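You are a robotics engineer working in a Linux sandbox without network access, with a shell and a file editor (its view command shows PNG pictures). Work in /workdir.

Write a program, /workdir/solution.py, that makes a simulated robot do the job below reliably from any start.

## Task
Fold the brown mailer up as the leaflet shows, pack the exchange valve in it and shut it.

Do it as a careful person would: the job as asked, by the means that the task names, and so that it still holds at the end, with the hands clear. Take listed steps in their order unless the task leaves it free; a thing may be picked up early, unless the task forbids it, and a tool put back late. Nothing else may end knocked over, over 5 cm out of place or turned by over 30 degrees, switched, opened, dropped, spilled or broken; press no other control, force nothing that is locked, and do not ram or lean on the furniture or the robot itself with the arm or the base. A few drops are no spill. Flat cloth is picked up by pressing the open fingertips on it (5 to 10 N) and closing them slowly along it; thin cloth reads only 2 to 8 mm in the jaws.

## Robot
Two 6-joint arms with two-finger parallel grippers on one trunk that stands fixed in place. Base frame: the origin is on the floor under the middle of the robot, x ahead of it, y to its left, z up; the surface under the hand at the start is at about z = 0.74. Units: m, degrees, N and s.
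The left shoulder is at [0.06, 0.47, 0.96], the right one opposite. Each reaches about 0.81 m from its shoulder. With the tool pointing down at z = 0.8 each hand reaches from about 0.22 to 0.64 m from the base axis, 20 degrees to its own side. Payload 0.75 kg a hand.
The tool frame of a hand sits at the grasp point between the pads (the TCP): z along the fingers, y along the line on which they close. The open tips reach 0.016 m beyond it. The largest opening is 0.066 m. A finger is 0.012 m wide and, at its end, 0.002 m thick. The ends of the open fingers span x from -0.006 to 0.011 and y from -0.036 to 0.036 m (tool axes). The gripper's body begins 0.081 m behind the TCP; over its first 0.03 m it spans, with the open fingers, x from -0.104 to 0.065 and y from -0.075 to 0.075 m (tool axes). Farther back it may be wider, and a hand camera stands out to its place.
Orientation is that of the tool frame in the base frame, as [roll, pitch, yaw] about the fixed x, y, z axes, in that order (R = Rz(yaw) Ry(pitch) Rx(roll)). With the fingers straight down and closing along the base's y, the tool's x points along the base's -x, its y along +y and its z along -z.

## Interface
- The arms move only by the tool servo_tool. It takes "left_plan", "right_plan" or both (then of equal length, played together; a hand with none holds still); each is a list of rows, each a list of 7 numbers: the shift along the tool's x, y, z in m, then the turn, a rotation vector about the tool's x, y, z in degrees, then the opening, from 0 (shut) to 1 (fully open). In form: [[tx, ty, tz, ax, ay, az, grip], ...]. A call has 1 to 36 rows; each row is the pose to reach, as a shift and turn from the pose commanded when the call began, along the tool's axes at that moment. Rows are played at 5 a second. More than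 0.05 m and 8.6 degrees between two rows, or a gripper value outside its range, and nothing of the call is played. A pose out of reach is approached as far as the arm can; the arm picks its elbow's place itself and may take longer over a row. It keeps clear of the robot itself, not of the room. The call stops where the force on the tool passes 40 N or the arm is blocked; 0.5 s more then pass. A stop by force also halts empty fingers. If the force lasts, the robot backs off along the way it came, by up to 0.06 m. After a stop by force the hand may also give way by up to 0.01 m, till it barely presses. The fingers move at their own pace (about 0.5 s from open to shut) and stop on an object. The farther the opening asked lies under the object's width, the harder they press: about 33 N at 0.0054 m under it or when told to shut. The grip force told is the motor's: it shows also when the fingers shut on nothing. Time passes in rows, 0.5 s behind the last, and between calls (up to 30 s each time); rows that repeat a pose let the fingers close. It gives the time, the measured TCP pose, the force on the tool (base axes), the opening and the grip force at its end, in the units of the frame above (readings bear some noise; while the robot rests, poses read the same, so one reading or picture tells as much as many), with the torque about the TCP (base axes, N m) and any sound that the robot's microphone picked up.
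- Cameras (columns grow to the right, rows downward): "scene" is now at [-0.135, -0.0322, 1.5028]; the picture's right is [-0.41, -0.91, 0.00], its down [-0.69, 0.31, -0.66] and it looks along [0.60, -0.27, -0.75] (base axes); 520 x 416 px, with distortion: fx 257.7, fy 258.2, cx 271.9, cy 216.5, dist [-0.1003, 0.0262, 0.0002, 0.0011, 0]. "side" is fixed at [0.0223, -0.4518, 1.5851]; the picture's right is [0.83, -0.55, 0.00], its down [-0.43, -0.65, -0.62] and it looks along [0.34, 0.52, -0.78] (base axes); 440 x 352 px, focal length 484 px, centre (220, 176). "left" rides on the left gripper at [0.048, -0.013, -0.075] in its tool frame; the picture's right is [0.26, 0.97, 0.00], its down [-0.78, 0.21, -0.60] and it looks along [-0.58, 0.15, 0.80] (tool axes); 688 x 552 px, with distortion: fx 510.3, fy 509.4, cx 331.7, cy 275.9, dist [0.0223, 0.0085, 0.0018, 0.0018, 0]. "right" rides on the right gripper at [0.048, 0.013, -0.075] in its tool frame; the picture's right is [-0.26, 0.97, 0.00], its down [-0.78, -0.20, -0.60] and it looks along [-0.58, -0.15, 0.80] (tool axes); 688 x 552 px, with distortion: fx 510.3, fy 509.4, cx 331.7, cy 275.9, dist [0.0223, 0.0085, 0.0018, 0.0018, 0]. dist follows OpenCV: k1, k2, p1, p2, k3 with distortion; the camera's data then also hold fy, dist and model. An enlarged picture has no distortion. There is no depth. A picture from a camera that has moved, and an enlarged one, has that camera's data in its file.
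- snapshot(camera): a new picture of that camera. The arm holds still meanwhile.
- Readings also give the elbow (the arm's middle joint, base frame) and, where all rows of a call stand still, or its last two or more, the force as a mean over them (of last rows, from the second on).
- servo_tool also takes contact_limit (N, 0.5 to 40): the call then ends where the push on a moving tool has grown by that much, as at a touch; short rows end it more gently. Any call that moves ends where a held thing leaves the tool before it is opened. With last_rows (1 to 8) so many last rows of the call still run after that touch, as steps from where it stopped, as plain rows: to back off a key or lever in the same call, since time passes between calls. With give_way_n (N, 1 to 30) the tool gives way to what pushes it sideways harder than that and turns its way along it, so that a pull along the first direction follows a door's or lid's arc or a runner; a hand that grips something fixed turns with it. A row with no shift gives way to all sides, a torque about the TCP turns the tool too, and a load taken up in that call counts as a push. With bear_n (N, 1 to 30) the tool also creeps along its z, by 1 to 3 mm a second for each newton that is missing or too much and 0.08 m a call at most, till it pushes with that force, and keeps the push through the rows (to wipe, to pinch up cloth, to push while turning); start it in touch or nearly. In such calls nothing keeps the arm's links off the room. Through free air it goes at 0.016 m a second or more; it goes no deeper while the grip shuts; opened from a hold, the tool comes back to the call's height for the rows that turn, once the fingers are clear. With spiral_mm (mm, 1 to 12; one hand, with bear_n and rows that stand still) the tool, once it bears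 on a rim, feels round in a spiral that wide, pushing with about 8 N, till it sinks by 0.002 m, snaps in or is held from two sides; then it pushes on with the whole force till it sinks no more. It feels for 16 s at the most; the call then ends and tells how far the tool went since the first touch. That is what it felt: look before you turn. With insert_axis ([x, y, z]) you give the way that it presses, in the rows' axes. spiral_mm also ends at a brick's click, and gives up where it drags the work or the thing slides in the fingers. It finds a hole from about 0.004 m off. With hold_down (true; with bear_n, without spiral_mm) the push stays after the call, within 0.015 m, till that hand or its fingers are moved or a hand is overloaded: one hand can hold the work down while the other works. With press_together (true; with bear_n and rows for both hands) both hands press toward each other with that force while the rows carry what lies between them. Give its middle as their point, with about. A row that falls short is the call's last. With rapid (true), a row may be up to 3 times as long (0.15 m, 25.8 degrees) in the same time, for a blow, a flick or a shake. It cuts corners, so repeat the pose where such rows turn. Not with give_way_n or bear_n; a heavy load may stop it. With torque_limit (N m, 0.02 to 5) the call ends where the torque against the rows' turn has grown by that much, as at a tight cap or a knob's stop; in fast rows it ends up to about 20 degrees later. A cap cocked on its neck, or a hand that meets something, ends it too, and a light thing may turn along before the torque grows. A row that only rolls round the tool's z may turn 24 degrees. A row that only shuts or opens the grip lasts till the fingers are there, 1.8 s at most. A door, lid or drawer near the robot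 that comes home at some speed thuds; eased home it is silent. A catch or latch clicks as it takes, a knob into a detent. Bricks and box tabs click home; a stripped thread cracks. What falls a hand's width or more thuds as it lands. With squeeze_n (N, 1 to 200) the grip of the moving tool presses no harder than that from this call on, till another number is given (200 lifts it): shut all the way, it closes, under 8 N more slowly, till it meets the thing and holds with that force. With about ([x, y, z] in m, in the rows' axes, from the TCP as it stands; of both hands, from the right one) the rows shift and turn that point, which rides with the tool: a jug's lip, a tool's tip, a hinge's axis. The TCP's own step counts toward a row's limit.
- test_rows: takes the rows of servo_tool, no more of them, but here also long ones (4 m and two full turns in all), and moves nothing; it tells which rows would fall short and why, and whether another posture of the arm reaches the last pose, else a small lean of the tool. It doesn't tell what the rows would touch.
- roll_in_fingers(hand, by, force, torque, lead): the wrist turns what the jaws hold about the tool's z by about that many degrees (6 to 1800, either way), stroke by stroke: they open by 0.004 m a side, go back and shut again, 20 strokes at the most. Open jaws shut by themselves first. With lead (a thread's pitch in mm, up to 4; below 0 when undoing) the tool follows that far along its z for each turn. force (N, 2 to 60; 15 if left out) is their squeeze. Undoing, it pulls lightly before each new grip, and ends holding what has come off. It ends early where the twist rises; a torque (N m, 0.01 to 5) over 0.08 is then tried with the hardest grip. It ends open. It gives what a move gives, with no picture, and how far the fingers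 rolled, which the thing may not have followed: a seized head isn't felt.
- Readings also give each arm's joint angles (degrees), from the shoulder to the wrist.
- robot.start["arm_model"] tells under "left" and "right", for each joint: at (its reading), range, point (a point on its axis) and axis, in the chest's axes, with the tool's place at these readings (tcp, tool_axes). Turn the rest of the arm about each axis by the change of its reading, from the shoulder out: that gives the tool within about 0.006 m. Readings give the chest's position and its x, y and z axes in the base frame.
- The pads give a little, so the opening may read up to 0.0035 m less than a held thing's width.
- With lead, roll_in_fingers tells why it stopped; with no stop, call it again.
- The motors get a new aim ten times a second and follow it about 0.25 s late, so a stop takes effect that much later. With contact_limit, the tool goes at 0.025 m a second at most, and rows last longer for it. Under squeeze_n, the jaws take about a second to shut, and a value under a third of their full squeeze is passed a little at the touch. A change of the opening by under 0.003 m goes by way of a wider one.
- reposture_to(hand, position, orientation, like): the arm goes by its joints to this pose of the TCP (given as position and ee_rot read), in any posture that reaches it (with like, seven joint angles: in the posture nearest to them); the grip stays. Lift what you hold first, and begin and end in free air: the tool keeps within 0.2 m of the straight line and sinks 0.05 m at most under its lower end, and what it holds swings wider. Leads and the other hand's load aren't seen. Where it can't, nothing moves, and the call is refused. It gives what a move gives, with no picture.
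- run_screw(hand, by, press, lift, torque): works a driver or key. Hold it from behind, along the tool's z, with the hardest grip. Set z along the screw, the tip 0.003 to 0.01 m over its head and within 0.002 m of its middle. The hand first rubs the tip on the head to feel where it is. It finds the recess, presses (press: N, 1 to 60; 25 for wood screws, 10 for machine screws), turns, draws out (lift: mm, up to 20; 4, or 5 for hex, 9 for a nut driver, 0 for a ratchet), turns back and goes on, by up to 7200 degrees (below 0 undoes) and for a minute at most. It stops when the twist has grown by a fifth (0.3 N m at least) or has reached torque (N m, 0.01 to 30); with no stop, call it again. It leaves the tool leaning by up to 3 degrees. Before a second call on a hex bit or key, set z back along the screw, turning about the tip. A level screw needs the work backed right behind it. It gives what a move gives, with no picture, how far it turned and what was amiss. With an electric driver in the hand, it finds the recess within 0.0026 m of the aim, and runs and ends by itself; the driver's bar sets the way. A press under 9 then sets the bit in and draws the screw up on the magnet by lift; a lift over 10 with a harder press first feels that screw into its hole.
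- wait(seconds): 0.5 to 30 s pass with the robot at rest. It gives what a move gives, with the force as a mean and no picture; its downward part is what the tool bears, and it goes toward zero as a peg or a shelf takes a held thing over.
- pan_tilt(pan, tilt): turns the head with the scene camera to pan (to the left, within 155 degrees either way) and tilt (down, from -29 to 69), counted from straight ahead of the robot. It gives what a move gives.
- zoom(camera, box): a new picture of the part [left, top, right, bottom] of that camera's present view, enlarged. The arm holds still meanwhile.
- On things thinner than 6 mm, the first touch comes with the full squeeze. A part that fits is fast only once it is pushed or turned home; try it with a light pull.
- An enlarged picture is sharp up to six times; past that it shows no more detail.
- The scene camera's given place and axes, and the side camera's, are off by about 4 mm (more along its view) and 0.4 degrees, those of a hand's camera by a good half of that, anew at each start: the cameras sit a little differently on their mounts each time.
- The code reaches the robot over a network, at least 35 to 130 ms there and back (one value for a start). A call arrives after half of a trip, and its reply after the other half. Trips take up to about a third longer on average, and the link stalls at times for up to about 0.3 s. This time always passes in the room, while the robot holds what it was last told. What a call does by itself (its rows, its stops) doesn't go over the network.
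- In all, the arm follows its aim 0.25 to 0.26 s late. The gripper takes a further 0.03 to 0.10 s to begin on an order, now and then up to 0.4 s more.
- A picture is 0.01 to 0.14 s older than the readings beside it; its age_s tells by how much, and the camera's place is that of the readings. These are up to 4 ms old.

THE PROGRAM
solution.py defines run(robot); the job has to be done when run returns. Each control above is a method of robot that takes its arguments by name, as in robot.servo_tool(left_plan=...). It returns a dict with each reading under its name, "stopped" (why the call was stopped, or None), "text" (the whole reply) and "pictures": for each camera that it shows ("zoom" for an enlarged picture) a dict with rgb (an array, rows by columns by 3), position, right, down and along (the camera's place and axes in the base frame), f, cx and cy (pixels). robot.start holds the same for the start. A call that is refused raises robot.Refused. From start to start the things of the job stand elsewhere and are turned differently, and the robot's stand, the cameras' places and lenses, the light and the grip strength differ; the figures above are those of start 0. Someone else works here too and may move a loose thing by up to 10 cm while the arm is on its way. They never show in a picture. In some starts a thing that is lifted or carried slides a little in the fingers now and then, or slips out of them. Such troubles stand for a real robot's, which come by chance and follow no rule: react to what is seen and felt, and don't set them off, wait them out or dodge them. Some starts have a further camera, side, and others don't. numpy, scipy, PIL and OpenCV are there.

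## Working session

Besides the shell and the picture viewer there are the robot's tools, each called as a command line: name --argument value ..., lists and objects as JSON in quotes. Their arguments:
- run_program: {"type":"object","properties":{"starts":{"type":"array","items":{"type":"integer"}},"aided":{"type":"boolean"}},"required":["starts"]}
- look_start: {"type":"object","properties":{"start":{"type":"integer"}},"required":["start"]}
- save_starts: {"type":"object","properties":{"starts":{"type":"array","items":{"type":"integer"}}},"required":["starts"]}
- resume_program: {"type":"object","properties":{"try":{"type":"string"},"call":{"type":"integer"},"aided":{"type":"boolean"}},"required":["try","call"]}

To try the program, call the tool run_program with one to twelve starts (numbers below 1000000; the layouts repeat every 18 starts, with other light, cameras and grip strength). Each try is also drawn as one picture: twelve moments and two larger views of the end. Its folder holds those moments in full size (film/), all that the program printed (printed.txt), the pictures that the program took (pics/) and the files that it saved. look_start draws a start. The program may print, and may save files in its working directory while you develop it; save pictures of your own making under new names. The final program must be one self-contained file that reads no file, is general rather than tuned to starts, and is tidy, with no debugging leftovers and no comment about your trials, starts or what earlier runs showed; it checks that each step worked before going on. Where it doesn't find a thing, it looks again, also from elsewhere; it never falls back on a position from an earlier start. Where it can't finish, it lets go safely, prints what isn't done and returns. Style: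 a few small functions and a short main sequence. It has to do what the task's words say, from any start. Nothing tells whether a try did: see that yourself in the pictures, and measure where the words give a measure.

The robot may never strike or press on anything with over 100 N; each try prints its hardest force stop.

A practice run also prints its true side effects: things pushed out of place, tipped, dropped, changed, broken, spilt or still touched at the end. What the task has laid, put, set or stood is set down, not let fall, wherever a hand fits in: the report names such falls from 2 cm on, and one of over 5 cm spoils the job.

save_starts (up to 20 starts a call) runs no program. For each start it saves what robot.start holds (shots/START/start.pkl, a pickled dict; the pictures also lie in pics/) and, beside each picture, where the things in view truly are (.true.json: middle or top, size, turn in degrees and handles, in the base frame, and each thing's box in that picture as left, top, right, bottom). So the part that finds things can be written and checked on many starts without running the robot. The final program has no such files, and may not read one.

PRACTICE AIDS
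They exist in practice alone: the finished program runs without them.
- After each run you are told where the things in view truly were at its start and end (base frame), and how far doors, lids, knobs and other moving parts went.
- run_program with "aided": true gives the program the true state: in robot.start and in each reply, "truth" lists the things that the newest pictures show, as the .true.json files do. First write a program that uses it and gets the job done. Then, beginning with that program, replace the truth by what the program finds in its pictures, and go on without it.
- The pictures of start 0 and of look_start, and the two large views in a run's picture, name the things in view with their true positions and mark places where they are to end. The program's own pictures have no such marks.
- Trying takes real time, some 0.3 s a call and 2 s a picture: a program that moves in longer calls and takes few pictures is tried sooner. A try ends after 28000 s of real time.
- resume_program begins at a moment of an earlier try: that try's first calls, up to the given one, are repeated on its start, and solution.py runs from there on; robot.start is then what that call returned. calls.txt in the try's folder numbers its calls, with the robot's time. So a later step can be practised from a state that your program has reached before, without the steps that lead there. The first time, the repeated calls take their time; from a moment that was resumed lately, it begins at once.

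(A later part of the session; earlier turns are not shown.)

```bash
cd /workdir; cut -c1-230 runs/069_start7/log.txt | head -150
```

```text
start [281.4, 231.5, -122.4] true [283.0, 228.0, -122.0]
28 LOOK [283,228,-122] q1.00 {} off[-0.0,0.1,-0.0] 
calibrated -1 q0.99 off[-0.5, -0.6, -0.1, 2.0, -0.5, -1.0] shift[-3.8, 5.0, -1.5]
51 LOOK [283,228,-122] q1.00 {} off[-0.0,0.0,-0.0] 
calibrated 1 q0.99 off[-0.5, 0.0, 0.4, 1.3, 1.0, -0.4] shift[0.2, 3.6, 1.1]
55 grip off[-0.0,0.0,-0.0]  |r err[0,-1,-1] F[1,1,4] w34.2
   [56 servo_tool exchange valve moved [0.423, -0.095, 0.763]>[0.579, -0.298, 0.763] yaw 90.0 tilt 1]
56 set off[-0.0,0.0,-0.0]  |r err[5,1,-5] F[0,0,-1] w33.1
59 LOOK [283,228,-122] q1.00 {} off[-0.1,0.0,-0.0] 
done: set the valve aside
   [64 servo_tool brown mailer moved [0.283, 0.228, 0.742]>[0.3, 0.022, 0.742] yaw -93.0 tilt 0]
66 LOOK [300,21,-93] q1.00 {} off[0.0,-0.1,-0.3] 
   [70 servo_tool brown mailer moved [0.301, 0.02, 0.741]>[0.309, 0.001, 0.742] yaw -91.0 tilt 0]
72 LOOK [309,0,-91] q1.00 {} off[-0.2,0.3,-0.1] 
77 push off[-1.2,1.3,-0.1]  |l err[-1,1,0] F[-13,-6,8] w41.6 |r err[-1,0,0] F[10,-2,19] w0.0
78 pried off[-3.2,2.3,-0.3] Lw=5 |l err[31,-21,2] F[-1,-1,-1] w40.2 |r err[-1,1,0] F[9,-1,17] w0.0
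81 LOOK [311,3,-91] q1.00 {} off[-0.0,-0.1,0.0] 
86 push off[-0.0,-0.1,0.0]  |l err[1,1,0] F[-11,-4,7] w41.0 |r err[-1,1,0] F[9,-2,18] w0.0
87 pried off[-1.1,0.9,-0.2] Lw=71 |l err[24,-14,5] F[-4,-2,-2] w40.0 |r err[-2,1,0] F[7,-1,17] w0.0
90 LOOK [312,4,-92] q0.96 {} off[0.0,0.4,-0.1] Lw=36
done: lift a wing
94 pinch off[-1.0,0.4,-0.3]  |l err[2,-1,0] F[-1,-5,1] w1.8 |r err[0,-1,-1] F[6,-4,19] w0.0
95 80 off[-2.0,1.3,1.3] back=80 lid=2 Lw=0 |l err[0,1,-1] F[3,6,-7] w1.9 |r err[-1,0,0] F[1,-2,17] w0.0
   [96 servo_tool brown mailer moved [0.313, 0.006, 0.741]>[0.407, 0.005, 0.741] yaw -92.0 tilt 0]
96 slid off[-7.7,-16.0,-2.8] back=72 lid=8 Lw=3 |l err[0,-2,-3] F[-2,-4,1] w1.8 |r err[-5,-7,0] F[2,-3,10] w0.0
99 over off[-0.7,-9.1,-2.4] back=139 lid=15 Lbe=-4 Lw=-14 |l err[1,5,7] F[-3,-2,10] w1.9
101 touch off[0.3,-9.1,-2.8] back=144 lid=9 Lbe=-16 Rbe=-16 |l err[1,3,4] F[-1,0,6] w2.1 |r err[2,0,-2] F[1,-1,5] w0.0
102 F6 off[0.3,-9.1,-2.8] back=147 lid=6 Lbe=-24 Rbe=-24 |l err[1,1,2] F[0,-1,4] w1.9 |r err[0,7,6] F[0,2,12] w0.0
103 F12 off[0.3,-9.1,-2.8] back=149 lid=3 Lbe=-30 Lw=-16 Rbe=-30 |l err[1,0,0] F[1,0,2] w1.9 |r err[0,6,4] F[0,0,16] w0.0
104 held off[0.3,-9.1,-2.6] back=157 lid=-6 Lbe=-61 Lw=-17 Rbe=-61 |r err[0,3,-1] F[-2,3,13] w0.0
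108 off off[-2.7,-6.0,-4.0] back~86 lid~-1 Lbe=-32 Lw=4 Rbe=-32 |l err[1,1,0] F[0,2,-2] w39.8
109 LOOK [417,0,-94] q1.00 {} off[-0.5,-0.4,-0.1] 
done: fold the back wall up
   [112 servo_tool brown mailer moved [0.417, -0.001, 0.742]>[0.427, -0.003, 0.764] yaw -93.0 tilt 18]
112 tipped off[1.9,9.7,0.5] tilt18 back=78 lid=-4 Lbe=-16 |l err[0,2,5] F[-1,-5,4] w1.8
114 both off[1.0,7.7,0.4] tilt14 front=16 back=73 Lbe=-13 |l err[0,2,3] F[-1,-2,3] w1.8 |r err[-1,1,1] F[3,0,3] w2.3
   [115 servo_tool brown mailer moved [0.425, -0.002, 0.759]>[0.42, 0.001, 0.741] yaw -93.0 tilt 0]
120 LOOK [418,-1,-94] q0.98 {front~-45} off[0.4,-0.6,0.2] front~106 back~90 lid~-1 Lbe=-21 Rbe=-25
done: lift the front wall
125 over off[-0.7,1.3,-0.1] front=140 Lfe=-5 Rfe=-6 |l err[4,-9,6] F[-13,-13,14] w25.4 |r err[-1,0,0] F[4,-2,18] w0.0
126 F8 off[-0.7,1.3,-0.1] front=144 Lfe=-15 Rfe=-15 |l err[4,-7,4] F[-9,-9,16] w24.7 |r err[-1,1,0] F[4,-4,19] w0.0
127 held off[-0.7,1.3,-0.1] front=148 Lfe=-28 Rfe=-28 |l err[4,-5,2] F[-5,-8,12] w24.7
130 LOOK [420,0,-94] q1.00 {} off[-0.2,-0.1,-0.2] front~88 Lfe=-13 Rfe=-13
done: fold the front wall up
134 back off[-0.2,-0.1,-0.2] Lbe=134 |l err[-1,2,1] F[-2,-2,3] w0.0
   [138 servo_tool brown mailer moved [0.421, 0.0, 0.741]>[0.439, -0.016, 0.741] yaw -106.0 tilt 0]
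138 front off[14.4,20.0,-12.1] front=95 back=89 Lfe=14 Lbe=79 |l err[-6,-4,-1] F[-1,-4,0] w0.0
142 LOOK [437,-12,-107] q0.94 {Lbe-123} off[0.3,-0.3,-0.1] front~88 Lfe=5
VISION FAIL, truth used
   [146 servo_tool brown mailer moved [0.438, -0.011, 0.741]>[0.426, 0.0, 0.741] yaw -93.0 tilt 0]
148 LOOK [426,0,-92] q0.99 {} off[-0.3,0.9,0.0] 
   [152 servo_tool brown mailer moved [0.426, 0.0, 0.741]>[0.454, -0.014, 0.741] yaw -110.0 tilt 0]
   [152 stop: stopped in row 33 (right hand): the force on the tool passed its limit at 40 N (the readings are from after th]
!! fold the left ears in: a move was stopped (stopped in row 33 (right hand): the force on the tool passed its limit at 40 N (the readings are from after the stop); the commanded pose is now the measured one)
159 LOOK [455,-15,-111] q0.98 {} off[0.8,-0.0,-0.2] back~87 Lfe=8
   [163 servo_tool brown mailer moved [0.456, -0.014, 0.741]>[0.428, 0.0, 0.741] yaw -93.0 tilt 0]
165 LOOK [428,0,-93] q0.99 {} off[-0.2,0.3,0.0] 
   [169 servo_tool brown mailer moved [0.428, 0.0, 0.741]>[0.444, -0.013, 0.741] yaw -103.0 tilt 0]
169 front off[12.1,16.9,-10.0] front=93 Lfe=46 |l err[-50,33,-2] F[-26,-3,12] w0.0
173 LOOK [442,-9,-102] q0.98 {Lfe-5} off[0.7,-0.1,-0.0] front~79 Lfe=75
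done: fold the left ears in
   [177 servo_tool brown mailer moved [0.443, -0.008, 0.741]>[0.427, 0.0, 0.741] yaw -92.0 tilt 0]
179 LOOK [427,0,-92] q0.99 {} off[-0.0,-0.2,-0.1] 
183 back off[0.9,0.9,-0.1] back=90 Rbe=135 |r err[1,1,1] F[3,-2,2] w0.0
187 front off[0.9,0.9,0.1] front=76 back=87 Rfe=145 Rbe=80 |r err[0,-1,-1] F[3,-1,1] w0.0
191 LOOK [428,-2,-92] q0.95 {Lfe-4 Rfe-6} off[-0.1,-0.6,-0.1] Rfe=85
done: fold the right ears in
196 squared off[-0.1,0.4,-0.1] front=89 back=92 lid=2 |r err[1,0,-1] F[6,-4,26] w0.0
199 push off[-0.1,0.4,-0.1]  |l err[-1,2,0] F[-11,-4,7] w40.4 |r err[0,0,-1] F[14,-3,25] w0.0
   [200 stop: stopped in row 4 (right hand): the force on the tool passed its limit at 40 N (the readings are from after the]
!! roll the left side into its slots: a move was stopped (stopped in row 4 (right hand): the force on the tool passed its limit at 40 N (the readings are from after the stop); the commanded pose is now the measured one)
205 LOOK [430,-2,-93] q0.98 {Rfe-4} off[-0.3,0.2,-0.1] 
210 squared off[-0.3,0.2,0.1]  |r err[1,0,-1] F[4,-2,26] w0.0
213 push off[-1.3,1.2,0.1]  |l err[-2,1,1] F[-11,-3,5] w40.9 |r err[0,0,-1] F[12,-2,24] w0.0
214 lifted o0 t4 i12 tab x220.0 z18.2 f89 b91 ears 74 79 w40.0 tips[-112,-7,112] F[-3,-3,1] off[0.6,3.2,-1.5] 
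217 LOOK [433,-2,-94] q0.98 {Lt+4 Li-5 Rfe-4} off[0.4,-0.0,-0.0] back~91 Lt=4 Li=12
222 squared off[-0.7,0.9,-0.0] back=92 |r err[0,0,-1] F[5,-3,24] w0.0
225 push off[-1.7,0.8,-0.0] Lt=6 |l err[20,-10,3] F[-1,-3,1] w39.7 |r err[-1,0,-1] F[9,-1,23] w0.0
226 lifted o60 t15 i24 tab x120.8 z116.8 f80 b85 ears 82 84 w39.7 tips[-114,-5,111] F[-3,-3,1] off[-1.7,0.8,-0.0] 
229 LOOK [434,0,-94] q0.93 {Lt+4 Li-4 Rfe-4} off[0.4,-0.4,-0.0] front~80 back~85 Lo=28 Li=14
233 outer up o90 t13 i21 tab x64.3 z115.3 f78 b83 ears 89 90 w0.1 tips[-78,-27,100] F[-2,-3,2] off[-0.6,-0.5,0.0] 
234 arc o90 t72 i37 tab x36.1 z43.0 f80 b83 ears 95 90 w0.1 tips[-78,-28,60] F[-2,-5,14] off[-0.6,-0.5,0.0] 
236 bar o91 t79 i30 tab x35.1 z41.3 f82 b84 ears 97 92 w0.1 tips[-77,-28,59] F[-5,-3,21] off[-0.6,-0.5,-0.3] 
239 LOOK [435,2,-94] q0.93 {Lt+8 Li-4} off[-0.0,-0.5,-0.1] front~82 Lfe=81 Lbe=82 Lo=51 Lt=44 Li=17
243 up o90 t60 i22 tab x34.1 z71.6 f82 b83 ears 91 90 w65.9 tips[-94,-32,62] F[-3,-3,2] off[-0.0,-0.5,0.1] 
244 pinch o90 t69 i111 tab x92.1 z2.6 f84 b84 ears 90 90 w8.7 tips[-96,-29,24] F[5,2,0] off[-0.0,-0.5,0.1] 
   [245 heard: click, click]
245 slid o90 t81 i100 tab x92.2 z1.4 f84 b84 ears 90 90 w8.8 tips[-96,-29,18] F[-2,-3,28] off[-0.0,-0.5,-0.1] 
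246 rocked o90 t81 i99 tab x92.3 z1.3 f84 b84 ears 90 90 w9.1 tips[-97,-29,17] F[-9,-7,19] off[-0.0,-0.5,-0.2] 
247 open o90 t80 i99 tab x90.9 z1.5 f84 b84 ears 90 90 w19.8 tips[-94,-32,12] F[3,3,-2] off[-0.0,-0.5,-0.1] 
248 pressed o90 t85 i95 tab x91.1 z0.9 f84 b84 ears 90 90 w0.0 tips[-88,-24,63] F[-1,-1,26] off[-1.0,-0.6,-0.2] 
251 LOOK [436,3,-94] q0.94 {Lfe+6 Lbe+7 Lt+11 Li-10} off[-0.3,0.1,-0.2] front~84 Lfe=90 Lbe=90 Lo=90 Lt=84 Li=95
done: roll the left side into its slots
256 squared off[0.7,0.2,0.1] front=91 back=91 |l err[0,0,-1] F[-4,-3,27] w0.0
259 push off[1.7,0.2,0.1]  |l err[0,1,0] F[-12,-6,26] w0.0 |r err[0,1,1] F[9,-1,7] w40.1
260 lifted o0 t-2 i0 tab x222.3 z0.1 f91 b91 ears 85 79 w40.0 tips[111,-7,110] F[2,-3,0] off[0.6,1.2,0.4] UNSEEN
263 LOOK [437,1,-94] q0.95 {Lfe+6 Lbe+7 Lt+12 Li-12 Rt+6 Ri-7} off[0.2,0.1,0.0] Rt=-2 Ri=15
268 squared off[1.2,1.1,0.0]  |l err[-1,2,0] F[-5,-2,26] w0.0
271 push off[1.2,1.1,0.0]  |l err[-1,2,-1] F[-10,-4,26] w0.0 |r err[-16,-11,1] F[1,-1,2] w39.6
272 lifted o61 t8 i27 tab x122.2 z117.6 f91 b88 ears 88 86 w39.7 tips[113,-6,109] F[3,-3,1] off[2.2,1.2,0.0] 
275 LOOK [438,-1,-94] q0.96 {Lfe+6 Lbe+7 Lt+12 Li-12 Rt+13 Ri-15} off[-0.3,0.3,-0.1] back~88 Ro=28 Rt=1 Ri=17
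279 outer up o88 t7 i26 tab x69.2 z116.9 f91 b88 ears 89 89 w0.3 tips[80,-28,102] F[3,-2,1] off[-0.3,0.3,0.0] 
280 arc o90 t95 i18 tab x37.1 z36.6 f91 b88 ears 90 90 w0.3 tips[79,-28,57] F[1,-4,11] off[0.7,0.4,0.0] 
282 bar o90 t99 i17 tab x38.4 z31.8 f91 b88 ears 90 90 w0.3 tips[78,-28,56] F[3,-3,19] off[0.7,0.4,0.0] 
285 LOOK [439,-2,-94] q0.96 {front~+4 Lfe+5 Lbe+7 Lt+12 Li-12 Rbe-5 Rt-39 Ri+40} off[-0.3,2.2,0.1] Rfe=87 Rbe=85 Ro=51 Rt=58
289 up o85 t75 i20 tab x38.0 z61.4 f91 b88 ears 89 89 w65.9 tips[91,-31,55] F[4,-3,1] off[0.7,2.2,0.0] 
290 pinch o90 t71 i104 tab x86.6 z2.8 f91 b88 ears 90 90 w12.0 tips[93,-31,23] F[-5,3,-1] off[0.7,2.2,-0.0] 
291 slid o90 t70 i108 tab x90.1 z2.7 f91 b88 ears 90 90 w11.3 tips[94,-33,8] F[-6,2,15] off[0.7,2.2,-0.0] 
   [292 heard: click, click]
292 rocked o90 t80 i100 tab x92.2 z1.4 f91 b88 ears 90 90 w9.1 tips[95,-33,6] F[6,-3,6] off[0.7,2.2,-0.0] 
293 open o90 t81 i98 tab x91.0 z1.4 f91 b88 ears 90 90 w20.3 tips[95,-32,12] F[-5,3,-1] off[0.7,2.2,0.0] 
294 pressed o90 t87 i93 tab x91.0 z0.7 f91 b88 ears 90 90 w0.0 tips[88,-25,61] F[-1,1,27] off[1.7,2.3,0.0] 
297 LOOK [439,-4,-94] q0.96 {Lfe+5 Lbe+7 Lt+13 Li-12 Rfe~+6 Rt+11 Ri-5} off[0.1,0.1,-0.1] Rfe~90 Rbe=90 Ro=90 Rt=87 Ri=92
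done: roll the right side into its slots
   [301 servo_tool brown mailer moved [0.44, -0.004, 0.741]>[0.405, -0.003, 0.741] yaw -92.0 tilt 0]
303 LOOK [405,-3,-91] q0.97 {Lfe+5 Lbe+7 Lt+13 Li-13 Rfe~+6 Rt+12 Ri-4} off[-0.5,0.1,0.2] 
307 grip off[-0.5,0.1,0.2]  |r err[0,-1,-2] F[0,0,6] w34.9
   [309 servo_tool exchange valve moved [0.576, -0.298, 0.776]>[0.374, -0.28, 0.778] yaw 88.0 tilt 0]
310 LOOK [405,-3,-91] q0.98 {Lfe+5 Lbe+7 Lt+13 Li-13 Rfe~+6 Rt+12 Ri-4} off[-0.5,0.4,0.1] 
   [311 servo_tool exchange valve moved [0.373, -0.281, 0.778]>[0.411, -0.004, 0.766] yaw 88.0 tilt 0]
311 set off[-0.5,0.4,-0.2]  |r err[2,0,-2] F[7,-5,3] w34.9
313 LOOK [405,-3,-92] q0.95 {front~+4 Lfe+5 Lbe+6 Lt+13 Li-13 Rfe~+6 Rt+12 Ri-4} off[-0.4,0.4,-0.1] 
valve in box [1, 8, 180]
done: pack the valve
317 flap held off[-0.4,0.4,-0.4] lid=-2 flap=3 |r err[-1,1,-1] F[4,-3,9] w1.7
318 100 off[-0.4,0.4,0.6] lid=0 flap=99 |r err[-1,-1,0] F[4,-3,8] w1.7
322 wing held off[1.6,0.4,0.6] flap=54 |l err[1,0,0] F[-1,-1,1] w1.8 |r err[1,0,0] F[0,0,0] w1.7
323 105 off[1.6,0.4,0.6] Lw=103 |l err[1,-1,-2] F[-3,0,0] w1.7 |r err[2,1,-1] F[0,-1,0] w1.7
326 155 off[2.6,-0.5,0.6] Lw=155 |l err[-3,2,0] F[-5,-4,1] w15.9 |r err[1,0,-1] F[1,-1,2] w1.7
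327 155 off[2.6,-0.5,0.6]  |l err[2,0,-1] F[-2,-1,1] w18.0 |r err[1,0,-1] F[1,0,1] w1.7
330 LOOK [404,-6,-91] q0.96 {front~+4 Lfe+5 Lbe+6 Lt+13 Li-13 Rfe~+5 Rt+13 Ri-4} off[0.1,1.0,-0.3] Lw=91
done: fold the tuck flap and the left wing
333 flap held off[0.1,1.0,-0.4] flap=50 |l err[0,2,0] F[-2,-1,7] w1.7
335 wing held off[0.1,1.0,-0.0] lid=-2 Rw=2 |l err[0,3,-1] F[-3,-1,7] w1.7 |r err[0,0,-2] F[1,-2,1] w1.8
336 105 off[0.1,2.0,-0.4] Rw=104 |l err[0,3,-1] F[1,2,6] w1.7 |r err[-1,-1,-2] F[4,1,-1] w1.8
339 155 off[0.1,1.0,-0.4] Rw=157 |l err[0,3,-1] F[-4,0,8] w1.7 |r err[1,2,-1] F[3,-3,1] w16.4
340 155 off[1.1,0.0,-0.4]  |l err[1,2,-1] F[-4,0,6] w1.7 |r err[-3,0,-1] F[1,-1,1] w18.0
343 LOOK [403,-7,-91] q0.96 {front~+4 Lfe+5 Lbe+6 Lt+14 Li-13 Rfe~+5 Rt+13 Ri-4} off[-0.0,1.5,-0.3] Rw=90
done: fold the tuck flap and the right wing
347 ready off[-0.0,1.5,0.2]  |l err[1,-1,6] F[6,4,1] w47.7 |r err[-1,-1,-1] F[2,-3,2] w0.1
348 r4 off[-0.0,1.5,0.2] back=90 lid=12 flap=84 |l err[-2,2,1] F[5,4,3] w47.7 |r err[-2,-1,-1] F[2,-3,2] w0.1
349 r8 off[-0.0,1.5,0.2] lid=29 flap=90 |l err[-2,2,1] F[3,2,3] w47.7 |r err[0,0,0] F[-2,6,-2] w0.1
350 r12 off[-0.0,1.5,0.2] lid=50 flap=96 |l err[-2,1,-2] F[0,-2,3] w47.7 |r err[-1,-1,0] F[-3,5,-2] w0.1
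351 r16 off[-0.0,2.5,0.2] lid=59 flap=102 |l err[0,-4,-4] F[0,-3,4] w40.9 |r err[-1,-1,1] F[-2,6,-2] w0.1
352 in off[-0.0,2.5,0.2] lid=69 flap=104 |l err[1,-1,0] F[0,-2,5] w40.9 |r err[-1,-1,0] F[-2,6,-3] w0.1
353 let off[-0.0,2.5,0.2] lid=76 flap=101 |l err[-1,3,0] F[-2,0,3] w49.0 |r err[-1,-1,0] F[-2,4,-3] w0.1
354 pressed off[0.0,0.5,-0.8] front=89 lid=91 flap=89 |l err[-1,-1,-1] F[-4,-3,7] w33.1 |r err[-1,-2,2] F[-1,1,-1] w0.1
355 held off[0.0,0.5,-0.8]  |l err[-1,0,-2] F[-4,-4,7] w32.9 |r err[-1,-1,4] F[-1,1,-1] w0.1
358 LOOK [402,-7,-92] q0.95 {front+5 flap~-6 Lfe+5 Lbe+7 Lt+14 Li-14 Rfe~+5 Rt+13 Ri-4} off[-0.4,2.6,-0.4] Lt=83
done: shut the lid
```

```bash
cd /workdir; for s in 15 17; do echo == $s; awk '/done: fold the right ears/{p=1} p' runs/069_start$s/log.txt | grep -v "servo_tool brown" | cut -c1-150 | head -42; done
```

```text
== 15
done: fold the right ears in
203 squared off[-1.1,0.5,0.0] front=90 back=92 lid=2 |r err[0,0,-1] F[7,-3,25] w0.0
206 push off[-1.1,0.5,0.0]  |l err[-1,-1,0] F[-15,-7,8] w41.3 |r err[0,0,-1] F[14,-2,28] w0.0
207 lifted o0 t13 i5 tab x219.2 z21.4 f88 b91 ears 66 79 w40.4 tips[-111,-8,111] F[-1,-3,0] off[0.8,2.6,-2.0] 
210 LOOK [440,2,-95] q0.94 {Lt-5 Rfe-5} off[-0.5,-0.4,-0.0] front~88 back~91 Lt=13 Li=5
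215 squared off[-0.5,-0.4,-0.0] front=90 back=92 |r err[-1,0,-1] F[5,-3,25] w0.0
218 push off[-0.6,0.6,-0.0]  |l err[21,-12,2] F[-2,-3,1] w39.6 |r err[-2,0,-1] F[10,-2,27] w0.0
219 lifted o53 t32 i16 tab x122.5 z113.0 f76 b85 ears 77 84 w39.8 tips[-115,-5,110] F[-3,-3,1] off[-1.6,0.5,-0.0] 
222 LOOK [441,3,-95] q0.92 {Rfe-4} off[0.1,-0.8,0.2] front~76 back~85 Lo=24 Lt=16 Li=8
226 outer up o86 t26 i13 tab x65.6 z114.0 f74 b84 ears 88 89 w0.0 tips[-79,-27,101] F[-2,-2,1] off[-0.9,-0.9,0.1] 
227 arc o88 t42 i66 tab x39.3 z48.0 f74 b84 ears 97 89 w0.0 tips[-74,-31,61] F[1,-5,14] off[-0.9,-0.9,0.1] 
229 bar o90 t53 i54 tab x36.1 z46.0 f77 b84 ears 101 90 w0.0 tips[-71,-31,60] F[1,0,20] off[-1.0,0.1,0.0] 
232 LOOK [442,5,-95] q0.90 {Lfe-4 Lt+19 Li-17 Rfe-4} off[-0.4,-0.7,0.1] back~84 Lfe=76 Lbe=81 Lo=50 Lt=32 Li=32
236 up o88 t45 i42 tab x36.7 z69.6 f77 b83 ears 89 89 w65.7 tips[-92,-31,62] F[-4,-3,1] off[-0.4,-0.7,0.2] 
237 pinch o89 t45 i114 tab x71.9 z9.4 f79 b83 ears 89 89 w20.1 tips[-90,-30,31] F[2,-2,2] off[-0.4,-0.7,0.2] 
238 slid o90 t57 i122 tab x91.7 z3.8 f81 b83 ears 90 90 w9.4 tips[-95,-32,7] F[2,1,18] off[-0.4,-0.7,0.2] 
239 rocked o90 t61 i119 tab x92.1 z3.5 f82 b83 ears 90 90 w9.3 tips[-96,-32,5] F[-4,-3,6] off[-0.4,-0.7,0.2] 
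240 open o90 t53 i115 tab x80.8 z5.6 f82 b83 ears 90 90 w20.3 tips[-91,-35,10] F[6,4,-4] off[-0.4,-0.7,0.2] 
241 pressed o53 t29 i89 tab x75.2 z63.2 f82 b84 ears 91 85 w0.0 tips[-83,-24,65] F[1,1,24] off[-1.2,-2.8,0.8] 
244 LOOK [441,7,-94] q0.91 {Lbe+17 Lt+7 Li-6} off[0.2,-0.9,0.2] front~83 Lfe=81 Li=70
VISION FAIL, truth used
248 up o82 t40 i82 tab x48.3 z40.2 f90 b84 ears 89 88 w65.7 tips[-93,-32,41] F[-3,-2,2] off[0.0,0.0,-0.0] 
249 pinch o90 t59 i121 tab x92.1 z3.7 f90 b85 ears 90 90 w8.8 tips[-96,-31,15] F[8,6,-1] off[-1.0,-0.1,-0.1] 
250 slid o90 t61 i118 tab x92.1 z3.4 f90 b85 ears 90 90 w8.6 tips[-97,-31,7] F[1,1,18] off[-1.0,-0.1,-0.1] 
251 rocked o90 t63 i117 tab x92.1 z3.2 f90 b85 ears 90 90 w9.2 tips[-97,-31,6] F[-5,-3,8] off[-1.0,-0.1,0.1] 
252 open o90 t53 i114 tab x80.2 z5.8 f90 b85 ears 90 90 w20.7 tips[-91,-34,11] F[5,5,1] off[-1.0,-0.1,0.2] 
   [253 stop: stopped in row 4 (right hand): the force on the tool passed its limit at 40 N (the readings are from after the]
!! roll the left side into its slots: a move was stopped (stopped in row 4 (right hand): the force on the tool passed its limit at 40 N (the readings 
258 LOOK [441,8,-94] q0.96 {Lbe+14 Lt+4} off[0.5,-0.7,0.4] front~89 back~86 Lfe=86 Lbe=83 Lo=51 Li=71
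262 up o79 t40 i85 tab x51.9 z40.0 f88 b90 ears 88 89 w65.6 tips[-94,-31,40] F[-3,-3,2] off[-0.6,0.3,0.1] 
263 pinch o90 t59 i121 tab x92.0 z3.7 f88 b90 ears 90 90 w8.3 tips[-96,-32,15] F[9,8,-1] off[-0.6,0.3,0.2] 
264 slid o90 t61 i118 tab x92.1 z3.4 f88 b90 ears 90 90 w9.0 tips[-96,-32,7] F[2,1,19] off[-0.6,0.3,0.2] 
265 rocked o90 t63 i116 tab x92.1 z3.2 f88 b90 ears 90 90 w9.0 tips[-97,-31,6] F[-3,-2,6] off[-1.6,0.2,0.2] 
266 open o90 t52 i116 tab x80.9 z5.7 f88 b90 ears 90 90 w20.4 tips[-92,-33,12] F[5,5,-2] off[-1.6,0.2,0.3] 
267 pressed o50 t33 i89 tab x78.2 z61.4 f88 b90 ears 88 87 w0.0 tips[-89,-25,63] F[-1,0,28] off[-1.6,0.2,0.1] 
270 LOOK [443,11,-94] q0.93 {Lbe+13 Lt+5 Li-4} off[-0.5,0.2,0.0] back~90 Lbe=87 Lo=49
274 up o81 t36 i84 tab x49.2 z44.4 f92 b90 ears 116 89 w65.8 tips[-94,-29,43] F[-3,-4,6] off[-0.5,0.2,-0.0] 
275 pinch o90 t51 i125 tab x88.7 z4.6 f91 b90 ears 90 90 w9.1 tips[-95,-26,37] F[-1,-1,8] off[-0.5,0.2,-0.1] 
276 slid o90 t60 i119 tab x92.0 z3.5 f91 b90 ears 90 90 w9.1 tips[-96,-29,9] F[3,2,17] off[-0.5,0.2,-0.1] 
277 rocked o90 t62 i118 tab x92.2 z3.4 f91 b90 ears 90 90 w9.4 tips[-97,-29,7] F[-3,-3,7] off[-0.5,0.2,-0.1] 
278 open o90 t48 i120 tab x80.8 z6.1 f91 b90 ears 90 90 w20.0 tips[-91,-34,12] F[5,4,-2] off[-0.5,0.2,-0.1] 
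279 pressed o49 t29 i93 tab x79.1 z61.3 f89 b90 ears 88 88 w0.1 tips[-89,-24,63] F[-1,0,27] off[-0.5,0.2,-0.2] 
== 17
done: fold the right ears in
179 squared off[-1.9,-0.6,0.1] front=89 back=92 lid=2 |r err[1,1,-1] F[5,-2,26] w0.0
182 push off[-2.0,0.4,0.1]  |l err[-1,-1,1] F[-14,-5,7] w40.4 |r err[0,1,-1] F[11,-2,25] w0.0
   [183 stop: stopped in row 3 (right hand): the force on the tool passed its limit at 40 N (the readings are from after the]
!! roll the left side into its slots: a move was stopped (stopped in row 3 (right hand): the force on the tool passed its limit at 40 N (the readings 
188 LOOK [430,-5,-93] q0.95 {} off[-0.6,0.1,-0.0] back~88
193 squared off[-0.6,0.1,-0.0] back=92 |r err[0,0,-1] F[4,-2,24] w0.0
196 push off[-0.6,0.1,-0.0]  |l err[0,-1,1] F[-13,-4,8] w40.5 |r err[0,0,-1] F[15,-5,26] w0.0
197 lifted o0 t-0 i19 tab x218.9 z21.7 f89 b91 ears 74 79 w40.0 tips[-112,-7,112] F[-1,-3,0] off[0.3,2.1,-1.4] 
200 LOOK [432,-5,-95] q0.95 {Lt+7 Li-9} off[-0.7,-0.7,-0.1] Lt=0 Li=19
205 squared off[-0.8,0.3,-0.1]  |r err[0,1,-1] F[6,-3,24] w0.0
208 push off[-1.8,0.2,-0.1]  |l err[20,-11,2] F[0,-3,1] w39.8 |r err[-1,1,-1] F[8,0,21] w0.0
209 lifted o58 t9 i35 tab x119.6 z114.8 f80 b85 ears 81 84 w40.1 tips[-113,-6,111] F[-3,-4,0] off[-2.8,0.1,-0.2] 
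212 LOOK [433,-3,-95] q0.92 {Lt+10 Li-12} off[-0.9,-0.1,0.1] front~80 back~85 Lo=27 Lt=2 Li=21
216 outer up o88 t7 i31 tab x64.7 z114.1 f78 b84 ears 89 89 w0.0 tips[-78,-28,101] F[-1,-3,2] off[-0.9,-0.1,0.1] 
217 arc o84 t13 i101 tab x47.2 z47.9 f79 b84 ears 88 88 w0.0 tips[-75,-32,60] F[-2,-6,16] off[-0.9,-0.1,0.1] 
219 bar o86 t14 i99 tab x45.4 z47.7 f79 b84 ears 88 89 w0.0 tips[-73,-32,60] F[-2,-3,22] off[-0.9,-0.1,0.1] 
222 LOOK [434,-1,-95] q0.90 {Lfe-5 Lt+22 Li-24} off[-0.9,-0.7,0.0] back~84 Lo=45 Li=57
226 up o90 t6 i74 tab x39.0 z76.4 f78 b83 ears 90 90 w65.6 tips[-94,-32,67] F[-3,-3,1] off[-0.9,-0.7,-0.1] 
227 pinch o90 t54 i123 tab x89.7 z4.2 f81 b83 ears 90 90 w9.7 tips[-95,-30,25] F[3,1,2] off[-1.0,0.3,-0.1] 
228 slid o90 t60 i120 tab x92.2 z3.5 f82 b83 ears 90 90 w8.8 tips[-96,-31,10] F[3,3,18] off[-1.0,0.3,-0.1] 
229 rocked o90 t62 i118 tab x92.1 z3.3 f82 b83 ears 90 90 w9.2 tips[-97,-31,9] F[-4,-3,10] off[-1.0,0.3,-0.1] 
230 open o90 t53 i118 tab x84.4 z4.9 f82 b83 ears 90 90 w20.3 tips[-94,-35,7] F[5,6,-6] off[-1.0,0.3,-0.1] 
231 pressed o53 t30 i89 tab x75.6 z63.5 f83 b83 ears 87 85 w0.0 tips[-85,-25,64] F[3,1,24] off[-2.9,-0.8,0.7] 
234 LOOK [434,2,-94] q0.92 {Lbe+19 Lt+7 Li-6} off[-1.0,-1.3,0.0] front~83 Lfe=81 Lbe=82 Lo=51 Lt=31 Li=71
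VISION FAIL, truth used
238 up o89 t36 i78 tab x41.1 z42.2 f90 b83 ears 127 89 w66.0 tips[-90,-31,44] F[-3,-2,5] off[-0.1,1.0,-0.1] 
239 pinch o90 t60 i120 tab x92.1 z3.6 f89 b85 ears 90 90 w9.0 tips[-95,-33,16] F[7,3,-3] off[-1.0,-0.1,0.2] 
240 slid o90 t61 i118 tab x92.1 z3.4 f89 b85 ears 90 90 w9.0 tips[-95,-33,10] F[1,-1,21] off[-1.0,-0.1,0.2] 
241 rocked o90 t63 i117 tab x92.2 z3.2 f89 b85 ears 90 90 w8.9 tips[-96,-33,10] F[-4,-3,11] off[-1.0,-0.1,0.2] 
242 open o90 t53 i117 tab x82.9 z5.2 f89 b85 ears 90 90 w20.0 tips[-93,-35,9] F[4,5,-4] off[-1.0,-0.1,0.2] 
243 pressed o51 t32 i89 tab x77.2 z61.6 f88 b86 ears 85 86 w0.1 tips[-87,-25,62] F[1,0,23] off[-2.0,-0.1,0.5] 
246 LOOK [435,4,-94] q0.95 {Lfe-10 Lbe+14 Lt+4} off[-0.1,0.2,0.1] front~88 back~87 Lfe=85 Lbe=84 Lt=33
250 up o80 t40 i85 tab x51.7 z39.5 f87 b91 ears 88 92 w65.7 tips[-94,-30,39] F[-2,-2,2] off[-1.1,0.1,-0.1] 
251 pinch o90 t58 i121 tab x92.1 z3.7 f87 b89 ears 90 90 w8.4 tips[-96,-30,24] F[4,0,1] off[-1.1,0.1,0.0] 
252 slid o90 t61 i119 tab x92.1 z3.5 f88 b89 ears 90 90 w9.0 tips[-96,-29,11] F[3,2,19] off[-1.1,0.1,0.0] 
253 rocked o90 t63 i117 tab x92.2 z3.2 f88 b89 ears 90 90 w9.5 tips[-97,-30,10] F[-5,-4,11] off[-1.1,0.1,0.0] 
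254 open o90 t52 i120 tab x84.5 z5.0 f88 b89 ears 90 90 w20.1 tips[-94,-35,6] F[5,4,-6] off[-2.1,0.0,0.1] 
255 pressed o50 t33 i88 tab x77.6 z61.4 f87 b89 ears 86 86 w0.0 tips[-88,-26,62] F[0,0,25] off[-3.0,-1.0,0.6] 
258 LOOK [434,7,-93] q0.96 {Lbe+12 Lt+4} off[-0.4,-0.4,0.1] back~89 Lbe=86 Li=75 Lw=4
262 up o76 t37 i82 tab x52.4 z49.1 f92 b88 ears 121 88 w66.1 tips[-95,-26,46] F[-4,-4,11] off[-0.4,-0.4,0.1] 
263 pinch o91 t36 i131 tab x80.6 z7.1 f91 b88 ears 90 90 w10.9 tips[-93,-23,42] F[-1,-1,13] off[-0.5,0.6,-0.5] 
```

```bash
cd /workdir; for s in 10 8; do echo == $s; awk '/done: fold the right ears/{p=1} p' runs/069_start$s/log.txt | grep -v "servo_tool brown" | grep -v squared | cut -c1-150 | head -40; done
```

```text
== 10
done: fold the right ears in
182 push off[-0.0,-0.0,-0.2]  |l err[1,-1,1] F[-12,-3,5] w41.4 |r err[0,0,-1] F[11,-1,24] w0.0
183 lifted o0 t4 i9 tab x220.9 z14.9 f89 b92 ears 74 78 w40.5 tips[-112,-6,112] F[-2,-4,1] off[0.9,1.0,-1.3] 
186 LOOK [429,-6,-95] q0.98 {Rfe-4} off[0.7,0.3,-0.2] Lt=4 Li=9
194 push off[-0.3,0.2,-0.2] Lt=6 Li=11 |l err[20,-10,2] F[-1,-3,1] w40.3 |r err[-1,0,-1] F[9,-1,22] w0.0
195 lifted o60 t14 i20 tab x124.8 z117.4 f80 b84 ears 82 84 w40.3 tips[-114,-4,112] F[-3,-3,2] off[-1.3,0.1,-0.0] 
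198 LOOK [430,-4,-95] q0.93 {Lfe-5 Li-4} off[1.0,-0.2,-0.2] front~80 back~84 Lo=28
202 outer up o89 t13 i18 tab x69.0 z117.7 f78 b83 ears 89 89 w0.0 tips[-80,-27,101] F[-2,-3,2] off[1.0,-0.2,-0.2] 
203 arc o90 t69 i40 tab x35.6 z42.5 f80 b83 ears 97 90 w0.0 tips[-78,-27,61] F[-3,-6,15] off[0.0,-0.3,-0.3] 
205 bar o91 t77 i32 tab x35.5 z40.8 f82 b84 ears 97 91 w0.0 tips[-78,-27,60] F[-4,-2,20] off[0.0,-0.3,-0.3] 
208 LOOK [431,-2,-95] q0.92 {Lt+7 Li-4} off[0.2,-0.8,-0.2] front~82 Lfe=80 Lbe=82 Lo=50 Lt=44 Li=18
212 up o90 t58 i23 tab x34.3 z72.1 f81 b83 ears 91 90 w66.1 tips[-93,-31,62] F[-3,-4,1] off[0.2,-0.8,0.1] 
213 pinch o90 t70 i110 tab x92.2 z2.6 f83 b83 ears 90 90 w8.3 tips[-95,-29,21] F[8,5,0] off[0.2,-0.8,0.1] 
214 slid o90 t75 i106 tab x92.2 z2.1 f83 b83 ears 90 90 w9.1 tips[-95,-32,4] F[6,3,13] off[0.2,-0.8,0.1] 
215 rocked o90 t77 i103 tab x92.3 z1.7 f84 b84 ears 90 90 w9.1 tips[-96,-32,5] F[-5,-3,4] off[0.2,-0.8,0.1] 
216 open o90 t79 i102 tab x92.2 z1.6 f84 b84 ears 90 90 w19.8 tips[-101,-33,4] F[4,5,-7] off[-0.8,-0.9,0.1] 
   [217 stop: stopped in row 5 (left hand): the arm was blocked (hand on something outside); the commanded pose is now the m]
!! roll the left side into its slots: a move was stopped (stopped in row 5 (left hand): the arm was blocked (hand on something outside); the commanded
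   [218 stop: stopped in row 10 (left hand): the arm was blocked (hand on something outside); the commanded pose is now the ]
!! Not finished: a move was stopped (stopped in row 10 (left hand): the arm was blocked (hand on something outside); the commanded pose is now the mea
== 8
done: fold the right ears in
192 push off[-1.8,0.5,0.1]  |l err[0,0,1] F[-9,-3,3] w40.4 |r err[-2,0,0] F[9,-2,25] w0.0
   [193 stop: stopped in row 4 (right hand): the force on the tool passed its limit at 40 N (the readings are from after the]
!! roll the left side into its slots: a move was stopped (stopped in row 4 (right hand): the force on the tool passed its limit at 40 N (the readings 
198 LOOK [433,10,-93] q0.99 {flap+5 Lfe-8} off[-0.8,1.7,-0.1] 
206 push off[-1.8,1.6,0.2]  |l err[0,0,1] F[-10,-2,4] w39.7 |r err[0,1,-1] F[11,-3,25] w0.0
   [207 stop: stopped in row 4 (right hand): the force on the tool passed its limit at 40 N (the readings are from after the]
!! roll the left side into its slots: a move was stopped (stopped in row 4 (right hand): the force on the tool passed its limit at 40 N (the readings 
212 LOOK [435,10,-94] q0.98 {flap+6 Lfe-7} off[-0.8,1.3,-0.1] 
220 push off[-0.8,1.3,-0.1]  |l err[1,-1,1] F[-10,-3,4] w40.8 |r err[0,0,-1] F[11,-4,26] w0.0
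221 lifted o0 t11 i5 tab x219.8 z19.5 f89 b91 ears 86 79 w40.1 tips[-111,-6,114] F[-1,-2,0] off[0.1,3.4,-1.4] 
224 LOOK [437,9,-96] q0.99 {flap+6 Lfe-7 Lt-5 Li+4} off[-0.1,0.6,0.2] back~91 Lt=11 Li=6
232 push off[-1.2,1.5,-0.0] Li=7 |l err[21,-9,3] F[0,-1,1] w39.8 |r err[-1,-2,0] F[8,-4,24] w0.0
233 lifted o58 t25 i14 tab x123.0 z116.1 f89 b85 ears 87 84 w39.9 tips[-114,-5,113] F[-1,-2,-1] off[-2.1,1.4,-0.1] 
236 LOOK [440,11,-96] q0.96 {lid~-4 flap+4 Lt-5} off[-0.1,1.4,0.1] back~85 Lo=26 Lt=14 Li=8
240 outer up o87 t22 i13 tab x67.0 z115.8 f89 b83 ears 89 89 w0.0 tips[-78,-28,103] F[-3,-4,1] off[-1.1,1.3,-0.2] 
241 arc o90 t85 i24 tab x35.3 z40.7 f89 b84 ears 90 90 w0.0 tips[-78,-31,59] F[-4,-9,14] off[-1.1,1.3,-0.0] 
243 bar o90 t99 i12 tab x35.9 z37.3 f88 b86 ears 90 90 w0.0 tips[-77,-31,57] F[-4,-6,23] off[-1.1,1.3,-0.3] 
246 LOOK [442,12,-96] q0.97 {flap+4 Lt-18 Li+22} off[-0.2,1.3,-0.2] Lbe=84 Lo=51 Lt=57
250 up o90 t73 i11 tab x33.2 z68.0 f88 b86 ears 90 90 w65.8 tips[-93,-32,60] F[-3,-4,2] off[-1.2,1.2,0.1] 
251 pinch o89 t87 i77 tab x76.1 z3.2 f88 b86 ears 89 89 w18.4 tips[-91,-30,24] F[6,4,1] off[-1.2,1.2,0.1] 
252 slid o89 t86 i79 tab x76.6 z3.2 f88 b86 ears 89 89 w19.0 tips[-90,-30,21] F[0,-2,28] off[-1.2,1.2,0.1] 
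   [253 heard: click, click]
253 rocked o90 t82 i99 tab x92.3 z1.2 f88 b86 ears 90 90 w9.3 tips[-95,-29,17] F[-6,-6,18] off[-1.2,1.2,0.1] 
254 open o90 t82 i97 tab x90.9 z1.3 f88 b86 ears 90 90 w19.7 tips[-95,-32,12] F[2,5,-3] off[-1.2,1.2,-0.1] 
255 pressed o90 t88 i92 tab x91.0 z0.7 f88 b86 ears 90 90 w0.0 tips[-89,-25,62] F[1,0,25] off[-1.2,1.2,-0.1] 
258 LOOK [444,14,-96] q0.96 {Lfe+6 Lbe+8 Lt+8 Li-8} off[-0.4,1.6,-0.0] Lfe=90 Lbe=90 Lo=90 Lt=88 Li=92
done: roll the left side into its slots
264 LOOK [436,9,-94] q0.95 {flap+4 Lfe+6 Lbe+8 Lt+7 Li-7} off[-0.5,1.1,-0.1] 
272 push off[-0.6,2.1,-0.1]  |l err[1,0,0] F[-10,-3,26] w0.0 |r err[0,0,1] F[12,-4,8] w40.7
273 lifted o0 t-0 i0 tab x222.3 z1.6 f91 b91 ears 86 80 w40.0 tips[112,-6,110] F[2,-4,1] off[-1.7,3.1,0.9] UNSEEN
276 LOOK [438,10,-93] q0.97 {flap+4 Lfe+6 Lbe+8 Lt+8 Li-8 Rfe-5 Ri-5} off[-0.7,0.8,0.0] Ri=11
284 push off[0.3,1.8,0.0]  |l err[1,0,-1] F[-10,-4,28] w0.0 |r err[-8,-4,0] F[3,-1,3] w39.8
285 lifted o61 t10 i25 tab x122.9 z117.5 f91 b89 ears 88 87 w39.8 tips[113,-6,110] F[3,-3,1] off[0.2,2.8,0.6] 
288 LOOK [440,9,-92] q0.95 {flap+4 Lfe+6 Lbe+7 Lt+8 Li-8 Rt+10 Ri-13} off[-0.7,0.7,0.1] back~89 Ro=28 Rt=3 Ri=14
292 outer up o90 t7 i19 tab x70.8 z119.2 f91 b88 ears 90 90 w0.0 tips[82,-27,103] F[4,-2,0] off[0.3,1.8,0.0] 
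293 arc o90 t98 i14 tab x36.7 z35.8 f91 b88 ears 90 90 w0.0 tips[80,-28,57] F[5,-3,12] off[0.3,1.8,0.0] 
295 bar o90 t99 i14 tab x37.0 z34.7 f91 b88 ears 90 90 w0.0 tips[79,-28,57] F[7,-4,21] off[0.3,1.8,0.1] 
298 LOOK [441,8,-92] q0.96 {front~+4 flap+4 Lfe+5 Lbe+7 Lt+8 Li-8 Rbe-8 Rt-37 Ri+39} off[-0.5,1.2,0.2] Rbe=85 Ro=52 Rt=58
302 up o87 t75 i17 tab x35.6 z63.1 f91 b88 ears 89 89 w65.9 tips[93,-32,57] F[4,-3,1] off[0.5,2.2,0.1] 
```

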